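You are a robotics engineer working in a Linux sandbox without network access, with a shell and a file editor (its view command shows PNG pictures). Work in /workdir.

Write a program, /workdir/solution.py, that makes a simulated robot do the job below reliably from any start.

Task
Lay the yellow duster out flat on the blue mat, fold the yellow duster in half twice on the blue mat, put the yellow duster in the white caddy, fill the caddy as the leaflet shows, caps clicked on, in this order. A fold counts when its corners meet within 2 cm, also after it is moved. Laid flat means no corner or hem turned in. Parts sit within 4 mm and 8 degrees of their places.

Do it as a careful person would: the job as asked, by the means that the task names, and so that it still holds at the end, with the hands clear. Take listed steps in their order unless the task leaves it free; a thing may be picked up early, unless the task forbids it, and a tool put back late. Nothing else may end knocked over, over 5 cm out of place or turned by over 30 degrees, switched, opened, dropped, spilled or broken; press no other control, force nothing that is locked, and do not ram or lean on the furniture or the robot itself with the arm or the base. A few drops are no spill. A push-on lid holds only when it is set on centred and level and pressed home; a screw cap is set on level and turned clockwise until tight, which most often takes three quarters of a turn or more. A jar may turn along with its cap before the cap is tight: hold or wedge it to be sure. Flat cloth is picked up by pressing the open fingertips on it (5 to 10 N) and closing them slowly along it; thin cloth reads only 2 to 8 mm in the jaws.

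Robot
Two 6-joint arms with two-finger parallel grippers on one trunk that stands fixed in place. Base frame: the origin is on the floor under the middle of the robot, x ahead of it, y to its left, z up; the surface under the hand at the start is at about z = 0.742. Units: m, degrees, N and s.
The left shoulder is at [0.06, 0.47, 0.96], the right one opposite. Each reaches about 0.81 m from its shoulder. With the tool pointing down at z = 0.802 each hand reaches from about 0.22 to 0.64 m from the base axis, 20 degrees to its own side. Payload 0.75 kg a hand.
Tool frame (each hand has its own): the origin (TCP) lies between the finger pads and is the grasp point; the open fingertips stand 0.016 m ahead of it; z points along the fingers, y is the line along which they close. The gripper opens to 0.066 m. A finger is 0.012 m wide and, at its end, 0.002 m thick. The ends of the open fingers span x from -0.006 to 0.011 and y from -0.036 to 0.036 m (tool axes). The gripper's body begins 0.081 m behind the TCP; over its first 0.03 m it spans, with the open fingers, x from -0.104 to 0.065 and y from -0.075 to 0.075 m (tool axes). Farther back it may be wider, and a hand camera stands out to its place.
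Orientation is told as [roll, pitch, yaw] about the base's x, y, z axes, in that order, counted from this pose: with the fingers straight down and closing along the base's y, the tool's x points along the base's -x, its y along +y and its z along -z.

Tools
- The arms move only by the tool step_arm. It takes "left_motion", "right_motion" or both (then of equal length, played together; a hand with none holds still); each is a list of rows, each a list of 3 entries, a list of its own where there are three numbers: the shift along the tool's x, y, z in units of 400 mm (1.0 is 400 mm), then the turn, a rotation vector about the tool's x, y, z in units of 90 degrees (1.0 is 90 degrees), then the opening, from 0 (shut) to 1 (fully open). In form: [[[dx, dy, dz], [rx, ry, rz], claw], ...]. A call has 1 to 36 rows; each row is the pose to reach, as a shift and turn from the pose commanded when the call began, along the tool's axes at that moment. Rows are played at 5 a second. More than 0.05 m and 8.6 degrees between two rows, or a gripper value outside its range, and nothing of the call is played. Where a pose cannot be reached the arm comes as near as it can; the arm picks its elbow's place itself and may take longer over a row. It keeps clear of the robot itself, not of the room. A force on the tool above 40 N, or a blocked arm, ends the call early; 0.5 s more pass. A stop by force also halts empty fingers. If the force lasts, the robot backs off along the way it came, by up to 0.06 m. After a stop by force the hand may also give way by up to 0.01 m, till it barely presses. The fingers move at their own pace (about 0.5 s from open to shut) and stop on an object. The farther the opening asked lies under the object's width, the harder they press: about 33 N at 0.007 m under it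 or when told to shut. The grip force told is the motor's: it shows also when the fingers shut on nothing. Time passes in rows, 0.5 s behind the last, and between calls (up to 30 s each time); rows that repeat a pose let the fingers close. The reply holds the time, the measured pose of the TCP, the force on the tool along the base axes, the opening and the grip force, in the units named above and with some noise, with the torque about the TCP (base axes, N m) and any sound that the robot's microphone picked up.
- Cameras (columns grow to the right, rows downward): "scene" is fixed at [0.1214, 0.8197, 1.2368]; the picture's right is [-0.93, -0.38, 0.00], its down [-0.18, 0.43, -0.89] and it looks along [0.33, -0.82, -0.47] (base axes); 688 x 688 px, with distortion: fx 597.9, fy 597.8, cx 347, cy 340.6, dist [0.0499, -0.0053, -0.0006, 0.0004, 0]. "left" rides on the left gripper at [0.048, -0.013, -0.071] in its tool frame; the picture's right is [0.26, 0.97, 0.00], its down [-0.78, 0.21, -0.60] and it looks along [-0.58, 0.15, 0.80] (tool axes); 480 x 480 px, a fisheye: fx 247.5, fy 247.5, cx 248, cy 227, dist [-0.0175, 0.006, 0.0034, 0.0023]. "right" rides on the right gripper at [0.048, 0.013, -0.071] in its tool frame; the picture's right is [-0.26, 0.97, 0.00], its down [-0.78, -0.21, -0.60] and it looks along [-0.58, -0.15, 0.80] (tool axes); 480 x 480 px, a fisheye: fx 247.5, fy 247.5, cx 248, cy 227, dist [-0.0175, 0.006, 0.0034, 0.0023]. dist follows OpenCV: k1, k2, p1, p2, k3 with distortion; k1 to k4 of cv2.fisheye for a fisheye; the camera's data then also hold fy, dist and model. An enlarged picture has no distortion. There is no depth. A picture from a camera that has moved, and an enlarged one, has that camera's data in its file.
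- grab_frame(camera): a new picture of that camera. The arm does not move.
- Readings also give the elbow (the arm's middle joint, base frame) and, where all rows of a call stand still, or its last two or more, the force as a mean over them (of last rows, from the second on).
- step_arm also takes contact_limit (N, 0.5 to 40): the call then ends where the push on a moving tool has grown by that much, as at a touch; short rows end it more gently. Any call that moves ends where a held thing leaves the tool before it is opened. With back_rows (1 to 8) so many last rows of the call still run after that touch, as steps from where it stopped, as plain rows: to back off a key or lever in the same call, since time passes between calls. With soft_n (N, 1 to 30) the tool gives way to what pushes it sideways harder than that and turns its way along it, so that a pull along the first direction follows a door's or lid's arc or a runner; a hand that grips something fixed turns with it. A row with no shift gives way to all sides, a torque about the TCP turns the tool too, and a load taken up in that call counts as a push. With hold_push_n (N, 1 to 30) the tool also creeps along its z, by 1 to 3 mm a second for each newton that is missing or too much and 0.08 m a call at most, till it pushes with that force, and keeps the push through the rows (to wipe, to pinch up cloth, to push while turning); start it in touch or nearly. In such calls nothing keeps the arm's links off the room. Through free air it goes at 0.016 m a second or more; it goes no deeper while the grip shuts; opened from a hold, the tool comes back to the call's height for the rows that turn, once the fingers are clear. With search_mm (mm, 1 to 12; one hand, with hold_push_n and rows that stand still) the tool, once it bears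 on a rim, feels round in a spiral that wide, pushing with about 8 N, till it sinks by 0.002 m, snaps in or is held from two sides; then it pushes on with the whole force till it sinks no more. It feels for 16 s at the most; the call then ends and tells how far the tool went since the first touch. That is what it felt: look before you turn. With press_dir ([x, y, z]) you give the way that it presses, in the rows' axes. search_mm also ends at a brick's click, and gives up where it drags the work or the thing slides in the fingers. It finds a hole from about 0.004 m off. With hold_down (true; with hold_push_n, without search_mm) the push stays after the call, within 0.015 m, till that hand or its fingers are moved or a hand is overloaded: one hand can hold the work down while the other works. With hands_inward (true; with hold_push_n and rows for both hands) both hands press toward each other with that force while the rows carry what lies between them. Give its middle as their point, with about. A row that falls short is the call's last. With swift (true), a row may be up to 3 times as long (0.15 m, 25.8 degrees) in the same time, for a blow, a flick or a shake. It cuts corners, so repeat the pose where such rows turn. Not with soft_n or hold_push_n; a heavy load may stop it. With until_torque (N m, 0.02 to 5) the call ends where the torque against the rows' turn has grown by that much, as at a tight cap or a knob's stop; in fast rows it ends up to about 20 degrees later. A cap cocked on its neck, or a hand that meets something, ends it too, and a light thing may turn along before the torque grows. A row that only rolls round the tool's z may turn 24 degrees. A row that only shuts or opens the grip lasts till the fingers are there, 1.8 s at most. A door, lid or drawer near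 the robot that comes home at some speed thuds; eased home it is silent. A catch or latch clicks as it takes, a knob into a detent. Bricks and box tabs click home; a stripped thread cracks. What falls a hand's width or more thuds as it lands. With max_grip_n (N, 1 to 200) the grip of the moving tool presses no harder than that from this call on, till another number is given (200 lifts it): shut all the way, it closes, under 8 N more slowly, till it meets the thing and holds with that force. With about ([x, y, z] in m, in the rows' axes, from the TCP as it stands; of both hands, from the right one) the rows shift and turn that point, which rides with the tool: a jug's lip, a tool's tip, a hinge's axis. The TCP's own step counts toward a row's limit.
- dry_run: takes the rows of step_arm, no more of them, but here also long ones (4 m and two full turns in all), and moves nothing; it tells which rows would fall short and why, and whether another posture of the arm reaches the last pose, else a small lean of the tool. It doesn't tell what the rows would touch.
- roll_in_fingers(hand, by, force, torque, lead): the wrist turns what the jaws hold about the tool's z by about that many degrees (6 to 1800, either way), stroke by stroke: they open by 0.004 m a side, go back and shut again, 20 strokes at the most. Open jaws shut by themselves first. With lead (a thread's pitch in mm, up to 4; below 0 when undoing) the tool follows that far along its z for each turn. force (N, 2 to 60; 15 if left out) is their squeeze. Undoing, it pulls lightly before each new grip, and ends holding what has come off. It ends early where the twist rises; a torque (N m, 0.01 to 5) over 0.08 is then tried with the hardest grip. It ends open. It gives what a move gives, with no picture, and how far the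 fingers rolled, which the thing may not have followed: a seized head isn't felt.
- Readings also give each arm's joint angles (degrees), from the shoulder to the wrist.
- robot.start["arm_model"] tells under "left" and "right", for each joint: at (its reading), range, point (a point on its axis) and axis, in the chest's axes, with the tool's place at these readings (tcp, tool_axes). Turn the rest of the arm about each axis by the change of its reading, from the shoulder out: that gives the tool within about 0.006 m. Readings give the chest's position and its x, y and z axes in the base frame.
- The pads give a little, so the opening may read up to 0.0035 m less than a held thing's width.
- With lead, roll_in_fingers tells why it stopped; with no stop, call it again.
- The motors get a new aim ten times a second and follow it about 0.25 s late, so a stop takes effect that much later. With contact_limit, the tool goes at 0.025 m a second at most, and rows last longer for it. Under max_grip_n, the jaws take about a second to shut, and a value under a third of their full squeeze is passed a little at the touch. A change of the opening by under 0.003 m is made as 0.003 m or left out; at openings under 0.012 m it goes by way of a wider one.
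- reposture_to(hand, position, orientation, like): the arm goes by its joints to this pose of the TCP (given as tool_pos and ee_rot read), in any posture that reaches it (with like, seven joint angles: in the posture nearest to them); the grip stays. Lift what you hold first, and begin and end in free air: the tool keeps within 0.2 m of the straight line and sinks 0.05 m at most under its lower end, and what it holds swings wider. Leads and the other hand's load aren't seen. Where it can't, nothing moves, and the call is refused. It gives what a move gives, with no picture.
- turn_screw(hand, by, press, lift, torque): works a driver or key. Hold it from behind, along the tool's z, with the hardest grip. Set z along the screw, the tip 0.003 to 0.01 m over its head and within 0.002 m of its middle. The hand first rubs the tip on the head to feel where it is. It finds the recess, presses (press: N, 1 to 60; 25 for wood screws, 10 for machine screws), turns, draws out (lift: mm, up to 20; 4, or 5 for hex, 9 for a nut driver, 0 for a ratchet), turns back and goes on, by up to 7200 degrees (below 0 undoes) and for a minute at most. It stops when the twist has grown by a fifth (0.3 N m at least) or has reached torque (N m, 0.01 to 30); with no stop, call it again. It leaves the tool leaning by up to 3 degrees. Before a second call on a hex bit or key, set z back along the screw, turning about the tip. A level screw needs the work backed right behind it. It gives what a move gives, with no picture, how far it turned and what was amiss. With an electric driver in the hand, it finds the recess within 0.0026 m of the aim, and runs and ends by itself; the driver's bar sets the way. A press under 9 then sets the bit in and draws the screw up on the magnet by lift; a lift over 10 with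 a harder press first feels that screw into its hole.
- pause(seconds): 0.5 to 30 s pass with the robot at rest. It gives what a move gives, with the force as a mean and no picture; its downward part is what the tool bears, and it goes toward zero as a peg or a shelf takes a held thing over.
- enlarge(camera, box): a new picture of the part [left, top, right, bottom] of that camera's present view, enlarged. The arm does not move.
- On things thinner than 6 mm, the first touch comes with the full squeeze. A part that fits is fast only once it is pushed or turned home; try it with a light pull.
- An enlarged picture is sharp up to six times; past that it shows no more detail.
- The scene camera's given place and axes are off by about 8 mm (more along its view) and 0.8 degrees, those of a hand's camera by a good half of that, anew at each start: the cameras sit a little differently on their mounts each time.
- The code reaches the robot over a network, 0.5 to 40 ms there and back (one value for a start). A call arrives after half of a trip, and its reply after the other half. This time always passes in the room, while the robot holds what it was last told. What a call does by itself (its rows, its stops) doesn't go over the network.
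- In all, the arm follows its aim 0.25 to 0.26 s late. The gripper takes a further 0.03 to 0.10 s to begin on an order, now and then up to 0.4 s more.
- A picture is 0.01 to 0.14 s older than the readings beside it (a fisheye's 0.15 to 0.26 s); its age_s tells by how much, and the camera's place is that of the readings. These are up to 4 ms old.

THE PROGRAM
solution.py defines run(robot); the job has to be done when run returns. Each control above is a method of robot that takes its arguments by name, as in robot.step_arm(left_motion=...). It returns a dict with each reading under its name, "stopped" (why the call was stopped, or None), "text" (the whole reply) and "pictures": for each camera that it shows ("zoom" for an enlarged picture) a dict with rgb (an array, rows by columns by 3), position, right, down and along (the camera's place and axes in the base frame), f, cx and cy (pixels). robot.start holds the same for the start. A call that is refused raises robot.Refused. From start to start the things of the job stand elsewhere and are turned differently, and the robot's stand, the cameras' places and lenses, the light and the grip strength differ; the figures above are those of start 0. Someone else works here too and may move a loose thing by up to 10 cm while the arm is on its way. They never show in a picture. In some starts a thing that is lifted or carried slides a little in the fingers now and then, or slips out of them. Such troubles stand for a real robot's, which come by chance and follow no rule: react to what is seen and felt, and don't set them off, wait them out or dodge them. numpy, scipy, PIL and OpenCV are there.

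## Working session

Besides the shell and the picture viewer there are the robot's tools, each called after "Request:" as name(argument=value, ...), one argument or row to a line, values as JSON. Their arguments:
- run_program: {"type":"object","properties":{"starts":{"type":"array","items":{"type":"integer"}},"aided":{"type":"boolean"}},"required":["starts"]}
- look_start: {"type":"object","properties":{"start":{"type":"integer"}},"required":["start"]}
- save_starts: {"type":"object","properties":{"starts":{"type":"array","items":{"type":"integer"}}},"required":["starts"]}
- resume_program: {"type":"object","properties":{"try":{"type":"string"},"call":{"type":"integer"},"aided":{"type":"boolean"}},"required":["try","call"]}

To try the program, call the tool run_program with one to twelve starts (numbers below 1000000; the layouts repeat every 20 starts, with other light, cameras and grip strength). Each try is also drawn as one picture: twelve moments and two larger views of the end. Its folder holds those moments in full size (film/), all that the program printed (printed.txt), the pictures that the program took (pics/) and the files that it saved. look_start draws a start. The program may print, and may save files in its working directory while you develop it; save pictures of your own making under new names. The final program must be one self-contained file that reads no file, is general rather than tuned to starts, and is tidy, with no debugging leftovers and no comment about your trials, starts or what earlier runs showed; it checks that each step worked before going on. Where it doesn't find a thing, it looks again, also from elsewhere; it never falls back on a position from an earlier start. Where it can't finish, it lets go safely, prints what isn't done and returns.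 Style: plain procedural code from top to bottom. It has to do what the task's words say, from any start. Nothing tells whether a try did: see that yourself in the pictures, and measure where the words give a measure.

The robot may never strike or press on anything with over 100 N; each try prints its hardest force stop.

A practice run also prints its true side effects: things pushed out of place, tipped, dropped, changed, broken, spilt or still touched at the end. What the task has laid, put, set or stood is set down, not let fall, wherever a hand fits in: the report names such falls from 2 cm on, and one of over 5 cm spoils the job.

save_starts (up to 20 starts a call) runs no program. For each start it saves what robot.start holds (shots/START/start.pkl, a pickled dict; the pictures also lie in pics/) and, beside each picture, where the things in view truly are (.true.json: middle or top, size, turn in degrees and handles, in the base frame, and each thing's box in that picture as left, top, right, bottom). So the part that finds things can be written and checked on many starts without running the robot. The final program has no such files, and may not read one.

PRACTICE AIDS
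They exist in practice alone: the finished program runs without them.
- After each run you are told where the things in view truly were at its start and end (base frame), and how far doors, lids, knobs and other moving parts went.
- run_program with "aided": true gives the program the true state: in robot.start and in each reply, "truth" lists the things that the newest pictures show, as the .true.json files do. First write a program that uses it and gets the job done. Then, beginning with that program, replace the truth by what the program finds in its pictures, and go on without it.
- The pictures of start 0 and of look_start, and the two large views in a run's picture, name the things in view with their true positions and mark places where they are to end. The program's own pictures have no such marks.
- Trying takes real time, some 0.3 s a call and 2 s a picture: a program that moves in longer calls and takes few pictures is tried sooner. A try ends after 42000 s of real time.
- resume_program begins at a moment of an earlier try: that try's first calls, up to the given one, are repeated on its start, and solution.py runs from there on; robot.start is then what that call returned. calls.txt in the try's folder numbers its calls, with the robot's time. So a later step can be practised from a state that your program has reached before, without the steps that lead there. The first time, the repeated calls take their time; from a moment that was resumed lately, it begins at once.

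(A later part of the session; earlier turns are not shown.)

```bash
cd /workdir; cat src/h_clothdo.py; cat src/i_unfold.py; cat src/m_main.py
```

```text
# ---------------------------------------------------------------- handling the duster

V = {}  #DBG
CLOTH_GRIP = 18
LAYER = 0.0013
STROKING = 0.01                          # how far the fingers are open for a stroke


def tips_at(xy, z, R, opening):
    return tcp_for(at_height(xy, z), R), R, opening


def yaw_of(R):
    """The heading of a tool, apart from its lean."""
    axis = np.cross(R[:, 2], -UP)
    upright = rotvec(unit(axis) * np.arccos(np.clip(-R[2, 2], -1, 1))) @ R
    return angle_of(-upright[:, 0])


def pinch_options(hand, xy, ridge, opening, strict=1.0, wish=None, slides=(), tilts=(0, 12, 18, 24, 30, 36, 42)):
    """Poses for a pinch at xy whose ridge runs about along a heading, as (cost, pose), the cheapest first.

    The fingers catch best when they lean. They can also make the given slides from there."""
    options, room = [], obstacles()
    toward, ground = bearing(hand, xy), ground_at(xy)
    shifts = [np.zeros(3)] + [at_height(slide, 0) for slide in slides]
    for off in np.r_[-90:270:15, -7.5, 7.5, 172.5, 187.5]:
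        heading = toward + wrap(ridge + off - toward)
        least = least_tilt(hand, [at_height(xy, ground + z) + shift for z in (0.01, 0.06) for shift in shifts], heading, 50, 0.006)
        for tilt in [] if least is None else sorted({max(least, tilt) for tilt in tilts}):
            p, R, _ = goal = tips_at(xy, ground + 0.0055 * np.sin(np.radians(tilt)) - 0.001, facing(heading, tilt), opening)
            clear = min(gap(fine_balls(p + shift, R, opening), room) for shift in shifts + [0.04 * UP])
            if clear > 0.002 and all(reachable(hand, p + shift, R) for shift in shifts):
                cost = strict * (wrap(off, 180) / 25) ** 2 + ((tilt - 18) / (40 if tilt > 18 else 14)) ** 2 + 2 * max(0, 1 - clear / 0.025) ** 2
                options.append((cost + (wrap(heading - (toward if wish is None else wish)) / 90) ** 2, goal))
    return sorted(options, key=lambda option: option[0])


def corner_options(hand, at, inward, inset, opening, strict=1.0, wish=None, slides=()):
    """The fingers straddle the corner and fold it along its bisector, from which it springs flat again."""
    return pinch_options(hand, at + inset * inward, angle_of(inward), opening, strict, wish, slides)


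def pair_poses(options, apart=0.016):
    """The cheapest choice of an option for each hand that keeps the arms apart, as (cost, poses), or None."""
    if len(options) < 2:
        return next(((cost, {hand: goal}) for hand in options for cost, goal in options[hand]), None)
    balls = {hand: [arm_balls(hand, *goal) for _, goal in options[hand][:60]] for hand in HANDS}
    pairs = sorted((options["left"][i][0] + options["right"][j][0], i, j)
                   for i in range(len(balls["left"])) for j in range(len(balls["right"])))
    for cost, i, j in pairs:
        if gap(balls["left"][i], balls["right"][j]) > apart:
            return cost, {"left": options["left"][i][1], "right": options["right"][j][1]}
    return None


def slid(goal, by):
    return goal[0] + at_height(by, 0), goal[1], goal[2]


def shifted(hands, shifts):
    return {hand: slid(S["aim"][hand], shifts[hand]) for hand in hands}


def press_down(goals, force):
    """From just above, bring the fingertips to bear. Tells whether that went without a stop."""
    settle(list(goals), 0.002, 1)
    return not move({hand: pressed(hand, goal, force) for hand, goal in goals.items()}, step=0.008)


def nip(goals):
    """Draw the pressing fingertips together."""
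    for _ in range(3):
        set_jaws({hand: 0.0 for hand in goals}, hold=1, max_grip_n=CLOTH_GRIP)
        if all(width(hand) < 0.0008 or S["reply"][hand + "_grip_force"] > 0.7 * CLOTH_GRIP for hand in goals):
            break
    dbg('nip', *[(h[0], round(np.degrees(np.arccos(-g[1][2, 2]))), round(yaw_of(g[1])), width(h), S['reply'][h + '_grip_force'], (miss(h) * 1000).round().tolist()) for h, g in goals.items()])  #DBG


def approach(goals):
    """Take hands to just above their poses, and an idle hand out of the way."""
    ways = {hand: [raised(goal, 0.05), raised(goal, 0.02), raised(goal, 0.011)] for hand, goal in goals.items()}
    if all(norm(S["aim"][hand][0] - way[0][0]) < 0.07 and hand not in S["adrift"] for hand, way in ways.items()):
        move(ways)
    else:
        travel({hand: ways.get(hand, rest_pose(hand)) for hand in HANDS})


def take_up(goals):
    """With the fingertips pressed on it, pinch the duster and lift it a little. Tells whether every hand has cloth; if not, all let go."""
    nip(goals)
    missed = {hand: (*goal[:2], goal[2] + 0.008) for hand, goal in goals.items() if not has_cloth(hand)}
    if missed:
        move({hand: (goal[0] + 0.02 * UP,) for hand, goal in missed.items()}, step=0.02)
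        set_jaws({hand: goal[2] for hand, goal in missed.items()})
        move({hand: raised(goal, 0.011) for hand, goal in missed.items()}, step=0.02)
        press_down(missed, 10)
        nip(missed)
    if all(has_cloth(hand) for hand in goals):
        move({hand: (at_height(S["aim"][hand][0], goal[0][2] + 0.025), goal[1]) for hand, goal in goals.items()}, step=0.02)
    if all(has_cloth(hand) for hand in goals):
        return True
    dbg('MISSED')  #DBG
    let_go(goals)
    return False


def pinch(goals, gives=None):
    """Press the fingertips down, slide them by what the pinch takes up of the cloth, and take the duster up."""
    approach(goals)
    if press_down(goals, 6) and gives:
        move(shifted(goals, gives), step=0.006)
    return take_up(goals)


def unpinch(goals, slides=None):
    """Press the held cloth down and spread the fingers on it, so that the ridge between them lies flat again."""
    shut = {hand: (*goal[:2], 0.0) for hand, goal in goals.items()}
    move({hand: raised(goal, 0.011) for hand, goal in shut.items()}, step=0.01)
    press_down(shut, 4)
    set_jaws({hand: goal[2] for hand, goal in goals.items()}, rows=4, hold=1)
    if slides:
        move(shifted(goals, slides), step=0.006)
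    move({hand: (S["aim"][hand][0] + 0.045 * UP,) for hand in goals}, step=0.02)


def at_most(vector, length):
    return vector * min(1.0, length / (norm(vector) + 1e-9))


def stroke(goals, slides):
    """From just above, slide the uppermost layer of the duster with the fingertips. Friction in the joints may lift them off on the way."""
    if not press_down(goals, 3.5):
        return
    left, touch = dict(slides), {hand: pose(hand)[0][2] for hand in goals}
    for most in (0.006, 0.012, 0.015, 0.015, 0.015):
        before = {hand: pose(hand)[0] for hand in goals if norm(left[hand]) > 0.0018}
        if not before or move({hand: raised(slid(S["aim"][hand], at_most(left[hand], most)), min(0.0, touch[hand] + 0.001 - p[2]))
                               for hand, p in before.items()}, step=0.006):
            break
        for hand, p in before.items():
            left[hand] = left[hand] - (pose(hand)[0] - p)[:2] * (pose(hand)[0][2] < touch[hand] + 0.003)
    dbg('stroked', *[(h[0], (slides[h] * 1000).round().tolist(), (left[h] * 1000).round().tolist(), round((touch[h] - goals[h][0][2]) * 1000), round((pose(h)[0][2] - touch[h]) * 1000)) for h in goals])  #DBG


def lifted_off(goals, height):
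    """The poses at a height straight over where the hands have got to."""
    return {hand: (at_height(pose(hand)[0], goal[0][2] + height), *goal[1:]) for hand, goal in goals.items()}


def has_cloth(hand):
    return 0.0008 < width(hand) < 0.02


def let_go(hands, opening=0.045):
    """Open the fingers and lift them off."""
    set_jaws({h: opening for h in hands})
    move({h: (S["aim"][h][0] - 0.02 * S["aim"][h][1][:, 2] + 0.04 * UP,) for h in hands}, step=0.03)


def holding(hand, xy, height, yaw, lean=10, swing=0.0):
    """A pose with the shut fingertips at xy, so high over the mat, leaning as nearly so far as the reach allows.

    It leans away from the shoulder, or with swing that much more toward the tool's own heading."""
    toward = bearing(hand, xy) + swing * wrap(yaw - bearing(hand, xy), 180)
    steepest = None
    for tilt in sorted(np.arange(0, 66, 2.5), key=lambda tilt: abs(tilt - lean)):
        goal = tips_at(xy, MAT_Z + height, facing(toward, tilt, np.clip(wrap(yaw - toward), -150, 150)), 0.0)
        body = hand_balls(goal[0], goal[1], 0.045)
        if steepest is None or (body[:, 2] - body[:, 3])[body[:, 3] > 0.02].min() > MAT_Z + 0.006:
            if reachable(hand, goal[0], goal[1], 0.008):
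                return goal
            steepest = goal if steepest is None or goal[1][2, 2] > steepest[1][2, 2] else steepest
    if swing > 0:
        return holding(hand, xy, height, yaw, lean, swing - 0.25)
    if norm(xy - S["shoulder"][hand][:2]) < 0.5:
        steepest = tips_at(xy, MAT_Z + height, facing(toward, 0, np.clip(wrap(yaw - toward), -150, 150)), 0.0)
    p = pulled_in(hand, steepest[0], steepest[1], 0)
    if norm(p - steepest[0]) > 0.004: dbg('short', hand, np.round(xy, 3), round(height, 3), norm(p - steepest[0]).round(3))  #DBG
    return p, steepest[1], 0.0


def carry(ways, step=0.04, **options):
    """Take the fingertips through waypoints (xy, height, yaw), leaning the hands apart as far as needed."""
    for lean, swing in ((10, 0), (20, 0), (30, 0), (30, 1), (35, 1), (40, 1), (40, 0.5), (45, 1)):
        poses = {hand: [holding(hand, *point, lean, swing) for point in way] for hand, way in ways.items()}
        if way_gap(poses) > 0.015:
            break
    if lean > 10: dbg('lean', lean, swing, way_gap(poses).round(3))  #DBG
    return move(poses, step=step, **options)


def grip_of(hand):
    """Where the fingertips are meant to be, and the tool's heading."""
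    p, R, _ = S["aim"][hand]
    return (p + R @ TIP)[:2], yaw_of(R)


def line_ways(marks):
    """Waypoints for two hands that hold a line.

    A mark is the line's middle, height, heading (right to left) and length."""
    (left, left_yaw), (right, right_yaw) = grip_of("left"), grip_of("right")
    first = angle_of(left - right)
    return {hand: [(np.asarray(middle) + SIDE[hand] * span / 2 * direction(heading), height, yaw + wrap(heading - first))
                   for middle, height, heading, span in marks] for hand, yaw in zip(HANDS, (left_yaw, right_yaw))}


def hang_up(middle, height, heading, slack=0.0, **options):
    """Lift the held line, turn it and take it to a place."""
    left, right = grip_of("left")[0], grip_of("right")[0]
    start, first = (left + right) / 2, angle_of(left - right)
    return carry(line_ways([(start + t * (middle - start), h * height, first + t * wrap(heading - first), norm(left - right) - slack)
                            for t, h in ((0, 0.4), (0.15, 0.75), (0.4, 1), (0.7, 1), (1, 1))]), **options)


def held_span():
    return norm(grip_of("left")[0] - grip_of("right")[0])


def work_centre():
    """Where the middle of the flat duster is to lie: on the mat, in reach of both hands, and away from the parts."""
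    slack = MAT_HALF - SIDE_LENGTH / 2 - 0.02
    return S["mat"][:2] + np.clip([0.45 - S["mat"][0], -0.015 - 0.4 * max(0.0, S["mat"][:2].sum() - 0.6)], -slack, slack)


def drag_out(hand):
    """Let the duster hang from one hand, then draw it down along the mat's diagonal."""
    side, centre = SIDE[hand], work_centre()
    start = np.array([max(centre[0] - 0.15, S["mat"][0] - 0.18), centre[1] - side * 0.14])
    for reach in np.arange(0.16, 0.0, -0.02):
        end = centre + [0.15, side * reach]
        if room_gap(holding(hand, end, 0.02, bearing(hand, end))) > 0.04:
            break
    here, yaw = grip_of(hand)
    other = {OTHER[hand]: [rest_pose(OTHER[hand])] * 3}
    move({hand: [holding(hand, here, h, yaw + t * wrap(bearing(hand, here) - yaw), 35 * t) for h, t in ((0.15, 0.2), (0.3, 0.6), (0.5, 1))], **other})
    if has_cloth(hand):
        move({hand: holding(hand, start, 0.44, bearing(hand, start), 35)}, hold=2)
        points = [(start + t * (end - start), h) for t, h in ((0.4, 0.24), (0.85, 0.05), (1, 0.022))]
        carry({hand: [(xy, h, bearing(hand, xy)) for xy, h in points]})
    held = has_cloth(hand)
    let_go([hand])
    return held


def stretch(most):
    """Draw the hands apart till the duster is taut between them. Returns their distance then."""
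    def apart(by, **options):
        return move({h: (S["aim"][h][0] + [0, SIDE[h] * by / 2, 0],) for h in HANDS}, **options)

    apart(0.016, step=0.004)
    if most > held_span() and apart(most - held_span(), step=0.005, contact_limit=5):
        dbg('taut', round(held_span(), 3))  #DBG
        for hand in HANDS:
            find_track(hand)
        return held_span() - 0.006
    return held_span()


def lay_down(start, end, height, heading, span, hold=0):
    """Draw the hanging duster down from start to end, with the held line clear of what stands about."""
    room = obstacles()
    for slack, aside in [(slack, aside) for slack in np.arange(0, max(0.001, span - 0.29), 0.02) for aside in (0, 0.012, -0.012, 0.024, -0.024)]:
        ways = line_ways([(start + t * (end - start + [0, aside]), max(0.022, h * height), heading, span - min(1, 1.3 * t) * slack)
                          for t, h in ((0.05, 0.88), (0.45, 0.46), (0.86, 0.11), (1, 0))])
        if span < 0.3 or min(gap(fine_balls(*holding(hand, *point)[:2], 0.045), room) for hand in HANDS for point in ways[hand][1:]) > 0.012:
            break
    carry(ways, step=0.035, hold=hold)
    dbg('laid', round(slack + abs(aside), 3), *[(width(h), (miss(h) * 1000).round().tolist()) for h in HANDS])  #DBG


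def still_held():
    """Tells whether both hands still have the duster. If only one has, that one lays it down."""
    holders = [hand for hand in HANDS if has_cloth(hand)]
    if len(holders) < 2:
        dbg('LOST', holders)  #DBG
        let_go([hand for hand in HANDS if hand not in holders])
    if len(holders) == 1:
        drag_out(holders[0])
    return len(holders) == 2


# ---------------------------------------------------------------- laying the duster out

PATIENCE = 3600                          # after so many seconds the duster is not opened out any more


def by_nearness(corners):
    """The near and the far corners of a quadrangle, each by the hand on its side."""
    turns = [np.roll(corners, -i, 0) for i in range(4)]
    near_left, near_right, far_right, far_left = max(turns, key=lambda c: unit(c[2] + c[3] - c[0] - c[1])[0])
    return {"left": near_left, "right": near_right}, {"left": far_left, "right": far_right}


def is_corner(cloth, point):
    return any(norm(tip["at"] - point) < 0.011 and 60 < tip["angle"] < 112 for tip in cloth["tips"])


def is_hem(cloth, a, b, shortest, straight=0.022):
    return is_corner(cloth, a) and is_corner(cloth, b) and shortest < norm(a - b) < SIDE_LENGTH + 0.02 and bulge(cloth["outline"], a, b) < straight


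def is_flat(cloth):
    corners = cloth["corners"]
    return cloth["share"] > 0.98 and all(is_hem(cloth, a, b, 0.299, 0.012) for a, b in zip(corners, np.roll(corners, 1, 0)))


def is_nearly_flat(cloth):
    corners = cloth["corners"]
    return cloth["share"] > 0.9 and all(norm(a - b) > 0.27 and bulge(cloth["outline"], a, b) < 0.026 for a, b in zip(corners, np.roll(corners, 1, 0)))


def fetch(cloth, toward, attempt):
    """Take the duster by one corner, if it can be the farthest toward a direction, and drag it out on the mat."""
    inset, opening = ((0.022, 0.04), (0.032, 0.05), (0.045, 0.04))[attempt % 3]
    tips = sorted(cloth["tips"], key=lambda tip: 0.0006 * max(0, tip["angle"] - 110) - tip["at"] @ toward)
    for tip in tips + [dict(at=cloth["centre"], inward=-toward)]:
        hands = sorted(HANDS, key=lambda hand: SIDE[hand] * (-0.08 - tip["at"][1]))
        for hand in hands if (tip["at"] + inset * tip["inward"])[0] > S["mat"][0] - MAT_HALF[0] + 0.01 else []:
            for _, goal in corner_options(hand, tip["at"], tip["inward"], inset, opening, 0.3)[:1]:
                snap(cloth, {hand: goal}, 'fetch')  #DBG
                return pinch({hand: goal}) and drag_out(hand)
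    return False


def promise(cloth, a, b, kite):
    """How well the duster should open when it hangs from two tips. What hung lowest last time lies nearest, and is a true corner."""
    length = norm(a["at"] - b["at"])
    sharp = np.prod([np.interp(tip["angle"], [100, 140], [1, 0.5]) for tip in (a, b)])
    if kite:
        return np.exp((length - 0.4) / 0.05) * sharp
    lowest = min(a["at"][0], b["at"][0]) - cloth["outline"][:, 0].min()
    return (sharp * np.exp(-((length - 0.295) / 0.07) ** 2) * np.interp(lowest, [0.01, 0.1], [1, 0.6])
            * np.interp(bulge(cloth["outline"], a["at"], b["at"]), [0.01, 0.06], [1, 0.4]))


def best_pair(cloth, kite, attempt):
    """Poses with which to take the duster by the two tips that promise most, or None.

    Where two corners may lie on each other, the pinch is set back so that it takes the upper one alone."""
    pairs = [(promise(cloth, left, right, kite), left, right) for left in cloth["tips"] for right in cloth["tips"]
             if norm(left["at"] - right["at"]) > 0.15 and abs(wrap(angle_of(left["at"] - right["at"]) - 90)) < 100]
    best = None
    for worth, left, right in sorted(pairs, key=lambda pair: -pair[0]):
        if best is not None and worth < best[0]:
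            break
        skew, options = wrap(angle_of(left["at"] - right["at"]) - 90), {}
        for hand, tip in zip(HANDS, (left, right)):
            doubled = not kite and cloth["share"] < 0.7 and tip["angle"] > 72
            inset, opening = (((0.038, 0.036), (0.055, 0.04), (0.022, 0.036)) if doubled else ((0.025, 0.044), (0.035, 0.05), (0.02, 0.044)))[attempt % 3]
            options[hand] = corner_options(hand, tip["at"], tip["inward"], inset, opening, 0.3, skew - SIDE[hand] * 35)
        found = pair_poses(options)
        if found and (best is None or worth * (1 - 0.03 * found[0]) > best[0]):
            best = worth * (1 - 0.03 * found[0]), found[1]


def spread_away(goals):
    """Lift the duster by two points and lay it down away from the robot; aslant if it hangs by its diagonal."""
    centre = work_centre()
    near = np.array([max(0.27, centre[0] - 0.21), centre[1]])
    if not pinch(goals):
        return False
    hang_up(near, 0.33, 90, 0.02)
    if not still_held():
        return False
    span = stretch(0.39)
    if span < 0.325:
        lay_down(near, centre + [0.15, 0], 0.33, 90, span)
    else:
        carry(line_ways([(near + [0.01, 0.04], 0.27, 62, span)]))
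        lay_down(near + [0.01, 0.04], np.array([centre[0] + 0.07, S["mat"][1] - 0.005]), 0.27, 62, span)
    let_go(HANDS)
    return True


def near_corner_poses(corners, inset, opening, gives=None):
    near, far = by_nearness(corners)
    inward = {h: unit(unit(far[h] - near[h]) + unit(near[OTHER[h]] - near[h])) for h in HANDS}
    found = pair_poses({h: corner_options(h, near[h] + (gives[h] if gives else 0), inward[h], inset, opening, 3) for h in HANDS})
    return found and found[1]


def square_at(centre, turn=0.0):
    return centre + SIDE_LENGTH / 2 * np.array([[-1, -1], [1, -1], [1, 1], [-1, 1]]) @ turn_z(turn)[:2, :2].T


def spread_toward(cloth, attempt):
    """Lift the duster by its near corners, lay it down toward the robot and spread the corners out again."""
    inset, opening, give = 0.018 + 0.004 * (attempt % 2), 0.032 + 0.006 * (attempt % 2), 0.003
    centre, near = work_centre(), by_nearness(cloth["corners"])[0]
    goals = near_corner_poses(cloth["corners"], inset, opening)
    ends = near_corner_poses(square_at(centre), inset, opening, {h: np.array([0, -SIDE[h] * give]) for h in HANDS})
    snap(cloth, goals, 'toward')  #DBG
    if not goals or not ends or not pinch(goals, {h: (give + 0.002) * unit(near[OTHER[h]] - near[h]) for h in HANDS}):
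        return False
    far = np.array([min(centre[0] + 0.21, 0.69), centre[1]])
    span = SIDE_LENGTH - inset * 2 ** 0.5 - 2 * give
    hang_up(far, 0.32, 90, held_span() - span)
    if not still_held():
        return False
    lay_down(far, centre + [inset / 2 ** 0.5 - SIDE_LENGTH / 2 + 0.008, 0], 0.32, 90, span)
    unpinch(ends, {h: np.array([-0.004, SIDE[h] * (give + 0.005)]) for h in HANDS})
    return True


def iron(points, inward, pulls):
    """Skim out over two points of the hem, to knock flat what stands up there, and on the way pull them out."""
    options, runs = {}, {}
    for hand in HANDS:
        for runs[hand] in np.outer([-0.026, -0.014, 0.0], inward[hand]):
            options[hand] = corner_options(hand, points[hand], inward[hand], 0.028, STROKING, 0, None, [0.03 * inward[hand], pulls[hand] + runs[hand]])
            if options[hand]:
                break
    found = pair_poses({hand: options[hand] for hand in HANDS if options[hand]})
    dbg('iron', found and list(found[1]), *[(pulls[h] * 1000).round().tolist() for h in HANDS])  #DBG
    if found:
        goals = {h: raised(goal, 0.002) for h, goal in found[1].items()}
        approach({h: slid(goal, 0.03 * inward[h]) for h, goal in goals.items()})
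        move({h: [raised(slid(goal, 0.025 * inward[h]), 0.004), raised(goal, 0.004)] for h, goal in goals.items()}, step=0.012)
        stroke(goals, pulls)
        move({h: [goal, slid(goal, runs[h]), raised(slid(goal, runs[h]), 0.04)] for h, goal in lifted_off(goals, 0.004).items()}, step=0.012)


def smooth(cloth):
    """Stroke the corners, and the sides if they are drawn in, out to where they lie when the duster is flat."""
    corners, centre = cloth["corners"], cloth["corners"].mean(0)
    ideal = square_at(centre, np.degrees(np.angle(((corners - centre) @ [1, 1j] * 1j ** -np.arange(4)).sum())) + 135)
    (near, far), (ideal_near, ideal_far) = by_nearness(corners), by_nearness(ideal)
    across = {h: unit(ideal_near[OTHER[h]] - ideal_near[h]) for h in HANDS}
    waist = {h: edge_at(cloth, centre, across[h]) for h in HANDS}
    lack = SIDE_LENGTH - norm(waist["left"] - waist["right"])
    if lack > 0.012:
        iron(waist, across, {h: -(lack / 2 + 0.003) * across[h] for h in HANDS})
    for row, ideal_row in ((near, ideal_near), (far, ideal_far)):
        inward = {h: unit(centre - row[h]) for h in HANDS}
        iron(row, inward, {h: at_most(ideal_row[h] - row[h] - 0.004 * inward[h], 0.03) for h in HANDS})


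def lay_flat(cloth, toward):
    """Open the duster out, beginning with its corner that lies toward a direction. Returns what is seen of it when it is flat."""
    last, best, idle, spreads, smoothings = None, 0.0, 0 if cloth["share"] > 0.45 else 9, 0, 0
    for step in range(100):
        near, whole = by_nearness(cloth["corners"])[0], on_mat(cloth["corners"])
        best, idle = (cloth["share"], 0) if last and cloth["share"] > best + 0.08 else (best, idle + (last != "smoothed"))
        dbg('STEP', step, last, round(cloth['share'], 3), (norm(cloth['corners'] - np.roll(cloth['corners'], 1, 0)) * 1000).round().tolist(), [int(is_corner(cloth, c)) for c in cloth['corners']], tgaps()); tcloth('step')  #DBG
        if last == "smoothed" and whole and is_flat(cloth):
            return cloth
        if S["reply"]["t"] > PATIENCE:
            break
        if smoothings < (2 if cloth["share"] < 0.95 else 3) and whole and is_nearly_flat(cloth):
            snap(cloth, {}, 'smooth')  #DBG
            smooth(cloth)
            last, smoothings = "smoothed", smoothings + 1
        elif idle > 5 or not on_mat(cloth["centre"], 0.06):
            last, best, smoothings = "kite" if fetch(cloth, toward, step) else None, 0.0, 0
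            toward = direction(180 + 40 * (step % 3 - 1)) if last else toward
        elif last != "missed" and (cloth["share"] > 0.88 and norm(near["left"] - near["right"]) > 0.28
                                   or cloth["share"] > 0.72 and is_hem(cloth, near["left"], near["right"], 0.285 if last == "laid" else 0.295)):
            last, spreads, smoothings = "spread" if spread_toward(cloth, spreads) else "missed", spreads + 1, 0
        else:
            goals = best_pair(cloth, last == "kite", idle)
            snap(cloth, goals, 'pair')  #DBG
            last, idle, smoothings = ("laid", idle, 0) if goals and spread_away(goals) else (last, idle + 1, 0)
        cloth = find_cloth(work_centre() if last else cloth["centre"])
    raise GiveUp("the duster does not lie flat")


# ---------------------------------------------------------------- the job


def withdraw():
    """Set down what a hand may still hold, and take both hands clear."""
    for hand in HANDS:
        if S["aim"][hand][2] == 0 and width(hand) > 0.0008:
            move({hand: (at_height(pose(hand)[0], MAT_Z + 0.015),)}, step=0.01, contact_limit=10)
            let_go([hand], JAW)
    travel({hand: rest_pose(hand) for hand in HANDS})


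def run(robot):
    begin(robot)
    try:
        views = calibrate()
        heap = describe_cloth(views) or find_cloth(S["mat"][:2])
        find_caddy()
        search_parts(list(SHAPES))
        clear_mat(views, heap["centre"])
        stow_duster(find_cloth(heap["centre"]))
        S["duster stowed"] = True
        checkpoint('duster')  #DBG
        find_caddy()
        fill_caddy()
        print("The folded duster and the kit are in the caddy.")
    except (GiveUp, robot.Refused) as trouble:
        left = ["duster"] * ("duster stowed" not in S) + [name for name in SHAPES if name not in S["stowed"]]
        print("Stopped: %s. Not in place: %s." % (trouble, ", ".join(left)))
    withdraw()
    mark('END')  #DBG
```

```bash
cd /workdir; cat src/a_head.py src/c_motion.py; cat dev/e18.py; cat dev/e19.py; cat dev/devtools.py
```

```text
"""Lay out and fold the duster, put it in the caddy, then stand the cleaning kit in the caddy's wells.

Lengths are in metres and angles in degrees unless a name says otherwise. All poses are true poses in
the base frame: the motion layer makes up for joint offsets, sag and friction.
"""
import cv2
import numpy as np
from scipy import ndimage, signal
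from scipy.optimize import least_squares
from scipy.spatial.transform import Rotation

HANDS = ("left", "right")
SIDE = {"left": 1, "right": -1}
OTHER = {"left": "right", "right": "left"}
UP = np.array([0.0, 0.0, 1.0])

MAT_Z = 0.742
TABLE_Z = 0.740
MAT_HALF = np.array([0.2193, 0.2143])

JAW = 0.066
TIP = np.array([0.0025, 0.0, 0.016])     # middle of the fingertips, tool frame
HEEL = 0.008                             # how far their edge runs toward the hand's camera

S = {}                                   # everything that is learnt while the program runs


class GiveUp(Exception):
    """A step cannot be finished."""


# ---------------------------------------------------------------- motion

FRICTION = np.radians([0.28, 0.27, 0.48, 0.14, 0.14, 0.34])     # how far a moving joint trails its command, without load


def begin(robot):
    start = robot.start
    chest = np.array(start["chest position"])
    S.clear()
    S.update(robot=robot, shoulder={}, offset={}, mount={}, mount_read={}, command={}, aim={}, lead={},
             joints={}, lens=start["pictures"], gain={}, scene_fix=np.zeros(6), parts={}, tables={}, adrift=set(), clicks=0)
    S.update({"last seen": {}, "stowed": set(), "side shift": np.zeros(3)})
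    for hand in HANDS:
        S["shoulder"][hand] = np.round(chest, 2) + [0.06, 0.47 * SIDE[hand], 0]
        S["offset"][hand] = np.zeros(6)
        S["lead"][hand] = np.zeros(6)
    take_readings(start)
    for hand in HANDS:
        p, R = read_pose(hand)
        picture = start["pictures"][hand]
        S["mount_read"][hand] = (R.T @ (picture["position"] - p), R.T @ camera_axes(picture))
        S["mount"][hand] = np.zeros(6)
        S["aim"][hand] = (p, R, min(start[hand + "_grip_width"], JAW))
        lose_track(hand)


def read_pose(hand):
    reply = S["reply"]
    R = Rotation.from_euler("xyz", reply[hand + "_ee_rot"], degrees=True).as_matrix() @ DOWN
    return np.array(reply[hand + "_tool_pos"]), R


def take_readings(reply):
    S["reply"] = reply
    S["clicks"] += any(sound in str(reply.get("heard")) for sound in ("click", "snap"))
    for hand in HANDS:
        told = np.radians(np.delete(reply[hand + "_joint angles"], 2))
        S["joints"][hand] = inverse(hand, *read_pose(hand), told)


def pose(hand):
    """Where the TCP truly is, and its axes."""
    return forward(hand, S["joints"][hand] + S["offset"][hand])[:2]


def width(hand):
    return S["reply"][hand + "_grip_width"]


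def tcp_for(tips, R):
    """The TCP that puts the middle of the fingertips at tips."""
    return np.asarray(tips, float) - R @ TIP


def friction(hand, q):
    return FRICTION + [0, 0.5, 0, 0, 0, 0] * np.abs(sag(hand, q))


def command_for(hand, q):
    """The pose to command so that the motors come to the angles q."""
    return forward(hand, q - sag(hand, q) + friction(hand, q) * S["lead"][hand])[:2]


def lose_track(hand, opening=None):
    """After a move that the robot ended or steered by itself, go on from where the hand is."""
    S["aim"][hand] = (*pose(hand), S["aim"][hand][2] if opening is None else opening)
    S["lead"][hand] = np.zeros(6)
    S["command"][hand] = command_for(hand, S["joints"][hand])
    S["adrift"].add(hand)


def find_track(hand):
    """In free air, command a pose outright, so that the commanded pose is known again and the wrist is not flipped."""
    q = inverse(hand, *read_pose(hand))
    p, R = command_for(hand, q)
    try:
        reply = S["robot"].reposture_to(hand=hand, position=p.tolist(), like=np.insert(np.degrees(q), 2, 0).tolist(),
                                        orientation=Rotation.from_matrix(R @ DOWN).as_euler("xyz", degrees=True).tolist())
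    except S["robot"].Refused:
        return
    take_readings(reply)
    S["command"][hand] = (p, R)
    S["adrift"].discard(hand)


def send(rows, **options):
    """Play commanded poses (position, axes, opening), as many for each hand. Returns why it stopped, or None."""
    count = len(next(iter(rows.values())))
    size = int(np.ceil(count / np.ceil(count / 36)))
    for first in range(0, count, size):
        motions = {}
        for hand, poses in rows.items():
            p0, R0 = S["command"][hand]
            motions[hand + "_motion"] = [
                [(R0.T @ (p - p0) / 0.4).tolist(), (rotlog(R0.T @ R) / (np.pi / 2)).tolist(),
                 float(np.clip(opening / JAW, 0, 1))] for p, R, opening in poses[first:first + size]]
        reply = S["robot"].step_arm(**motions, **options)
        take_readings(reply)
        stopped = reply["stopped"] or ("out of reach" if "out of reach" in reply["text"] else None)
        for hand, poses in rows.items():
            S["command"][hand] = poses[first:first + size][-1][:2]
            if stopped:
                lose_track(hand, poses[first:first + size][-1][2])
        if reply["stopped"] and len(rows) == 1:
            lose_track(OTHER[next(iter(rows))])       # a stop also resets the command of the hand that holds still
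        if stopped:
            return stopped
    return None


def follow(paths, hold=0, **options):
    """Move through true poses, one a row, and then rest for hold rows."""
    rows = {}
    for hand, path in paths.items():
        before = inverse(hand, *S["aim"][hand][:2], S["joints"][hand])
        rows[hand] = []
        for p, R, opening in path:
            q = inverse(hand, p, R, before)
            lead = S["lead"][hand]
            extra = (lead - np.clip(lead, -1, 1)) * np.exp(-np.abs(q - before).max() / np.radians(12))
            S["lead"][hand] = np.clip(lead + (q - before) / np.radians(0.12), np.minimum(extra, 0) - 1, np.maximum(extra, 0) + 1)
            rows[hand].append((*command_for(hand, q - S["offset"][hand]), opening))
            before = q
        S["aim"][hand] = path[-1]
    rows = split_long_rows(rows)
    return send({hand: r + [r[-1]] * hold for hand, r in rows.items()}, **options)


def blend(a, b, t):
    return a[0] + (b[0] - a[0]) * t, a[1] @ rotvec(rotlog(a[1].T @ b[1]) * t), a[2] + (b[2] - a[2]) * t


def stride(a, b, step, turn):
    return max(norm(b[0] - a[0]) / step, np.degrees(norm(rotlog(a[1].T @ b[1]))) / turn)


def split_long_rows(rows):
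    last = {hand: (*S["command"][hand], r[0][2]) for hand, r in rows.items()}
    out = {hand: [] for hand in rows}
    for i in range(len(next(iter(rows.values())))):
        parts = int(max(stride(last[h], rows[h][i], 0.0495, 8.5) for h in rows)) + 1
        for hand in rows:
            out[hand] += [blend(last[hand], rows[hand][i], k / parts) for k in range(1, parts + 1)]
            last[hand] = rows[hand][i]
    return out


def move(goals, step=0.042, turn=7.2, hold=0, **options):
    """Move hands along straight lines through waypoints (position, axes, opening); None keeps a value."""
    ways = {}
    for hand, points in goals.items():
        ways[hand] = [S["aim"][hand]]
        for point in points if isinstance(points, list) else [points]:
            point = tuple(point) + (None,) * (3 - len(point))
            ways[hand].append(tuple(old if new is None else new for old, new in zip(ways[hand][-1], point)))
    legs = max(len(way) for way in ways.values()) - 1
    for way in ways.values():
        way += [way[-1]] * (legs + 1 - len(way))
    lengths = [max(max(stride(w[i], w[i + 1], step, turn), abs(w[i + 1][2] - w[i][2]) / 0.03, 1e-3)
                   for w in ways.values()) for i in range(legs)]
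    ends = np.cumsum([0] + lengths)
    count = int(np.ceil(ends[-1] + (1.0 if ends[-1] > 1 else 0)))
    pace = np.minimum(1, np.minimum(np.arange(count) + 0.7, (count - np.arange(count) - 0.5) / 1.3))
    marks = np.interp(np.cumsum(pace) / pace.sum() * ends[-1], ends, np.arange(legs + 1))
    paths = {hand: [blend(way[min(int(m), legs - 1)], way[min(int(m), legs - 1) + 1], m - min(int(m), legs - 1))
                    for m in marks] for hand, way in ways.items()}
    return follow(paths, hold, **options)


def set_jaws(openings, rows=1, hold=0, **options):
    """Open or shut the fingers over so many rows while the arms hold their commands."""
    poses = {}
    for hand, opening in openings.items():
        p, R, before = S["aim"][hand]
        poses[hand] = [(*S["command"][hand], o) for o in list(np.linspace(before, opening, rows + 1)[1:]) + [opening] * hold]
        S["aim"][hand] = (p, R, opening)
    return send(poses, **options)


def miss(hand):
    """From where the TCP is to where it should be."""
    return S["aim"][hand][0] - pose(hand)[0]


def settle(hands, tolerance=0.001, tries=3, slack=0.0):
    """Take out what sag and friction have left of the error, in free air. The height may stay off by slack."""
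    for _ in range(tries):
        rows = {}
        for hand in hands:
            p, R, opening = S["aim"][hand]
            p = p - np.clip(miss(hand)[2], -slack, slack) * UP
            if norm(p - pose(hand)[0]) < tolerance and norm(rotlog(R.T @ pose(hand)[1])) < np.radians(1):
                continue
            now = S["joints"][hand]
            q = inverse(hand, p, R, now) - S["offset"][hand]
            lead = (inverse(hand, *S["command"][hand], now) + sag(hand, now) - now) / friction(hand, now)
            way = np.sign(q - now) * (np.abs(q - now) > np.radians(0.07))
            S["lead"][hand] = np.where(way == 0, 0.8 * lead, way * np.clip(way * lead, 0.85, 3))
            rows[hand] = [(*command_for(hand, q), opening)]
        if not rows:
            return
        send(split_long_rows(rows))

job = run
def round_variant(r): return dict(c_off=[0.001, 0.0025][(start_no() // 20 + r) % 2], peek=1)
def stow_duster(cloth):
    toward = unit([1, -0.35])
    while S["reply"]["t"] < 720:
        cloth, done = fold_twice(lay_flat(cloth, toward))
        if done:
            cloth, done = into_tray(cloth)
        toward = direction(135 if cloth["share"] < 0.4 else 180)
        dbg('VERDICT', done)
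    raise GiveUp("time")
def body(robot):
    global PATIENCE
    PATIENCE = 900
    job(robot)
def body(robot):
    restore(robot, '/workdir/runs/045_start5537/ck_ALIGNED0.pkl'); take_readings(robot.start)
    V.update(n_open=0.044, c_open=0.044, c_in=0.003, order="P", wish=0, lean=27, c_lean=4, c_off=0.003, peek=1, bias=0.0, up=0.008, reopen=0.044, deeper=0, force=4, bare=0.008, put=0); V.update(variant())
    cloth = find_cloth(work_centre())
    dbg('ORDER', ORDER); tcloth('ALIGNED')
    C = true_corners(); hem = (C[ORDER[1]] + C[ORDER[2]])[:2] / 2
    folded = second_fold(cloth, hem); cloth = find_cloth(work_centre()); mark('FOLD2', cloth); is_packet(cloth, 0.176)
    if V['put']:
        into_tray(cloth)
ORDER = [2, 3, 0, 1]

# ================= development only =================
import os, pickle, time, json, traceback
np.set_printoptions(precision=4, suppress=True, linewidth=170)
DEV = dict(log=[], t0=time.time(), n=0)
def dbg(*a):
    with open('dbg.txt', 'a') as f:
        print('[%d %.0fs]' % (DEV['n'], S['reply']['t'] if 'reply' in S else 0), *a, file=f)
def start_no():
    return int(os.getcwd().split('start')[-1].split('_')[0])
class Spy:
    def __init__(s, robot): s.r = robot; s.start = robot.start; s.Refused = robot.Refused
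    def __getattr__(s, name):
        def call(**kw):
            r = getattr(s.r, name)(**kw)
            DEV['n'] += 1
            if r.get('truth'): DEV['truth'] = {**DEV.get('truth', {}), **{t['name'] + ('2' if t['name'] == 'white caddy' and 'centre' in t else ''): t for t in r['truth']}}
            e = {k: v for k, v in r.items() if k not in ('pictures',)}
            e.update(n=DEV['n'], wall=time.time() - DEV['t0'], call=name, kw=kw, aim=dict(S.get('aim', {})), command=dict(S.get('command', {})))
            DEV['log'].append(e)
            if r.get('stopped'): dbg('STOP', r['stopped'])
            for k in r:
                if 'sound' in k or 'heard' in k: dbg('SOUND', k, r[k])
            return r
        return call
def truth(name): return DEV['truth'][name]
_look = look
def look(camera, around=None):
    v = _look(camera, around)
    v['n'] = DEV['n']
    DEV['log'][-1]['view'] = {k: x for k, x in v.items() if k != 'rgb'}
    DEV['log'][-1]['view']['_live'] = v if 'mat' not in S else None
    return v
def state(): return {k: v for k, v in S.items() if k not in ('robot', 'tables')}
def checkpoint(name):
    pickle.dump((DEV['n'], state()), open('ck_%s.pkl' % name, 'wb')); dbg('CHECKPOINT', name, DEV['n'])
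def restore(robot, path):
    n, st = pickle.load(open(path, 'rb')); S.clear(); S.update(st); S['robot'] = robot; DEV['n'] = n; S.setdefault('adrift', set()); S['tables'] = {}
def dev_run(robot, body):
    spy = Spy(robot)
    DEV['truth'] = {t['name'] + ('2' if t['name'] == 'white caddy' and 'centre' in t else ''): t for t in robot.start.get('truth') or []}
    try: body(spy)
    except Exception:
        dbg(traceback.format_exc()); print(traceback.format_exc().strip().split("\n")[-1])
    finally:
        for e in DEV['log']:
            if 'view' in e:
                live = e['view'].pop('_live')
                if live is not None: e['view'].update(p=live['p'], R=live['R'])
        dbg('wall', round(time.time() - DEV['t0']))
        pickle.dump((DEV['log'], state()), open('log.pkl', 'wb'))
def to_mine(p):
    t = truth('blue mat')['top']; p = np.array(p, float)
    return (p - [t[0], t[1], 0]) @ turn_z(S['mat'][2]).T + [S['mat'][0], S['mat'][1], 0]
def true_corners(): return to_mine(truth('yellow duster')['own_corners'])
def tcloth(tag=''):
    if 'yellow duster' in DEV.get('truth', {}): dbg('T', tag, *tgaps(), ((true_corners() - [0, 0, MAT_Z]) * 1000).round().astype(int).tolist())
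def load_run(name):
    import glob
    d = glob.glob('/workdir/runs/' + name)[0]
    log, st = pickle.load(open(d + '/log.pkl', 'rb')); S.clear(); S.update(st); S.setdefault('adrift', set()); S['tables'] = {}
    files = [f for f in sorted(glob.glob(d + '/pics/*.png'), key=lambda f: int(os.path.basename(f).split('_')[0])) if not os.path.basename(f).startswith('000')]
    es = [e for e in log if 'view' in e]
    files = files[len(files) - len(es):] if len(files) > len(es) else files
    for e, f in zip(es, files): e['view']['file'] = f; e['view']['truth'] = e.get('truth')
    return log, [e['view'] for e in es]
def img(v):
    if 'rgb' not in v: v['rgb'] = cv2.imread(v['file'])[..., ::-1].copy()
    return v
def grid(ims, cols, out='/workdir/v/a.png'):
    h = max(i.shape[0] for i in ims); w = max(i.shape[1] for i in ims)
    ims = [np.pad(i, ((0, h - i.shape[0]), (0, w - i.shape[1]), (0, 0))) for i in ims]
    while len(ims) % cols: ims.append(ims[0] * 0)
    cv2.imwrite(out, np.vstack([np.hstack(ims[i:i + cols]) for i in range(0, len(ims), cols)])[..., ::-1])
def true_parts():
    for n, t in [('bottle', 'screen mist bottle'), ('tube', 'swab tube'), ('brush', 'lens brush'), ('blower', 'air blower'), ('bottle cap', 'bottle cap'), ('tube cap', 'tube cap')]:
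        if t in DEV['truth']: S['parts'][n] = (at_height(to_mine(truth(t)['centre']), 0.74), UP)
    m = truth('blue mat')['top']; S['caddy'] = np.r_[to_mine([m[0] - .047, m[1] - .335, 0])[:2], S['mat'][2]]
def plan_image(cloth, marks=(), half=0.25, n=330, centre=None):
    c = cloth['centre'] if centre is None else centre
    xs = c[0] + np.linspace(half, -half, n); ys = c[1] + np.linspace(half, -half, n)
    P = np.stack([*np.meshgrid(xs, ys, indexing='ij'), np.full((n, n), MAT_Z)], -1)
    ims = [sample(v['rgb'], project(v, P)) for v in cloth['views'][:2]]
    im = np.ascontiguousarray(np.where((ims[0].max(2) < 0.6 * ims[-1].max(2))[..., None], ims[-1], ims[0]))
    px = lambda p: (int(round((c[1] + half - p[1]) / (2 * half) * (n - 1))), int(round((c[0] + half - p[0]) / (2 * half) * (n - 1))))
    for p in cloth['outline'][::3]: cv2.circle(im, px(p), 0, (255, 0, 0), -1)
    for i, t in enumerate(cloth['tips']): cv2.putText(im, str(i), px(t['at'] - 0.015 * t['inward'] + [-.005, .005]), 0, 0.4, (255, 255, 255), 1)
    for p in cloth.get('true', []): cv2.circle(im, px(p), 4, (255, 0, 255) if p[2] > 0.752 else (0, 0, 0), 1)
    for p in marks: cv2.drawMarker(im, px(p), (0, 255, 0), cv2.MARKER_CROSS, 9, 2)
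    return im
def tgaps():
    if 'yellow duster' not in DEV.get('truth', {}): return ''
    C = true_corners(); return truth('yellow duster')['lies_open'], np.round([norm(C[i] - C[j]) * 1000 for i, j in ((0, 1), (1, 2), (2, 3), (3, 0), (0, 2), (1, 3))]).astype(int).tolist()
def snap(cloth, marks=(), tag=''):
    marks = [g[0] + g[1] @ TIP for g in marks.values()] if isinstance(marks, dict) else marks or ()
    if 'yellow duster' in DEV.get('truth', {}) and DEV['log'][-1].get('truth') is not None:
        cloth['true'] = true_corners(); cloth['open'] = truth('yellow duster')['lies_open']
    im = plan_image(cloth, marks)
    cv2.putText(im, '%d n%d %s open %s' % (start_no(), DEV['n'], tag, cloth.get('open')), (3, 12), 0, 0.42, (255, 255, 255), 1)
    cv2.imwrite('snap_%04d.png' % DEV['n'], im[..., ::-1])
    pickle.dump({**{k: x for k, x in cloth.items() if k not in ('views', 'cells')}, 'tag': tag, 'marks': marks,
                 'views': [v['n'] for v in cloth['views']]}, open('cloth_%04d.pkl' % DEV['n'], 'wb'))

TN = {'bottle': 'screen mist bottle', 'tube': 'swab tube', 'brush': 'lens brush', 'blower': 'air blower', 'bottle cap': 'bottle cap', 'tube cap': 'tube cap'}
def off_truth(name, place):
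    t = DEV.get('truth', {}).get(TN[name])
    if not t or 'blue mat' not in DEV['truth']: return ''
    return 'err %s tilt %.1f/%s' % (((middle_of(name, place) - to_mine(t['centre'])) * 1000).round(1).tolist(), np.degrees(np.arccos(min(1, place[1][2]))), t.get('tilt'))
def load_truth(log):
    DEV['truth'] = {}
    for l in log:
        for t in l.get('truth') or []: DEV['truth'].setdefault(t['name'] + ('2' if t['name'] == 'white caddy' and 'centre' in t else ''), t)
def true_off(name):
    T = DEV.get('truth', {}); t = T.get(TN[name])
    if not t: return ''
    if name in CAP_ON:
        b = CAP_ON[name][0]; ref = np.array(T[TN[b]]['centre']) + [0, 0, CAP_ON[name][1] - PARTS[b][1] / 2 + PARTS[name][1] / 2]
    else:
        if 'white caddy' not in T: return ''
        ref = np.array(T['white caddy']['top']) + [WELL_ROW, WELLS[name][0], PARTS[name][1] / 2]
    return ((np.array(t['centre']) - ref) * 1000).round(1).tolist(), t.get('tilt')
def peek(hand, tag, half=0.04, scene=True):
    dbg('P', tag, 'w', width(hand), 'f', S['reply'][hand + '_grip_force'], 'F', S['reply'][hand + '_force'], 'miss', (miss(hand) * 1000).round(1).tolist()); tcloth(tag)
    if V.get('peek'):
        p, R = pose(hand); tip = p + R @ TIP
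        box = np.array([tip + half * np.array([a, b, c]) for a in (-1, 1) for b in (-1, 1) for c in (-0.5, 0.5)])
        cam = hand if half < 0.06 else 'scene'
        im = cv2.resize(look(cam, box)['rgb'], (400, 400), interpolation=cv2.INTER_AREA)
        cv2.putText(im, '%d %s' % (DEV['n'], tag), (3, 16), 0, 0.55, (255, 255, 255), 1); cv2.imwrite('peek_%04d.png' % DEV['n'], im[..., ::-1])
def variant():
    f='/workdir/dev/queue.txt'; lines=open(f).read().strip().split('\n')
    open(f,'w').write('\n'.join(lines[1:] or lines)); dbg('VARIANT',lines[0]); return eval(lines[0])
def saved_cloth(path): return pickle.load(open('/workdir/runs/'+path,'rb'))
def mark(tag, cloth=None):
    if 'yellow duster' in DEV.get('truth', {}):
        if tag == 'FLAT':
            C = true_corners(); o = np.argsort(C[:, 0])
            T = sorted(o[:2], key=lambda i: -C[i, 1]); B = sorted(o[2:], key=lambda i: -C[i, 1])
            DEV['round'] = DEV.get('round', -1) + 1
            V.update(round_variant(DEV['round']))
            dbg('ROUND', DEV['round'], round_variant(DEV['round'])); dbg('ORDER', [int(i) for i in (T[1], B[1], B[0], T[0])])
        tcloth(tag)
    if cloth is not None:
        checkpoint('%s%d' % (tag, DEV.get('round', 0)))
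        if tag != 'FLAT': snap(cloth, (), tag)
def round_variant(r): return {}
```

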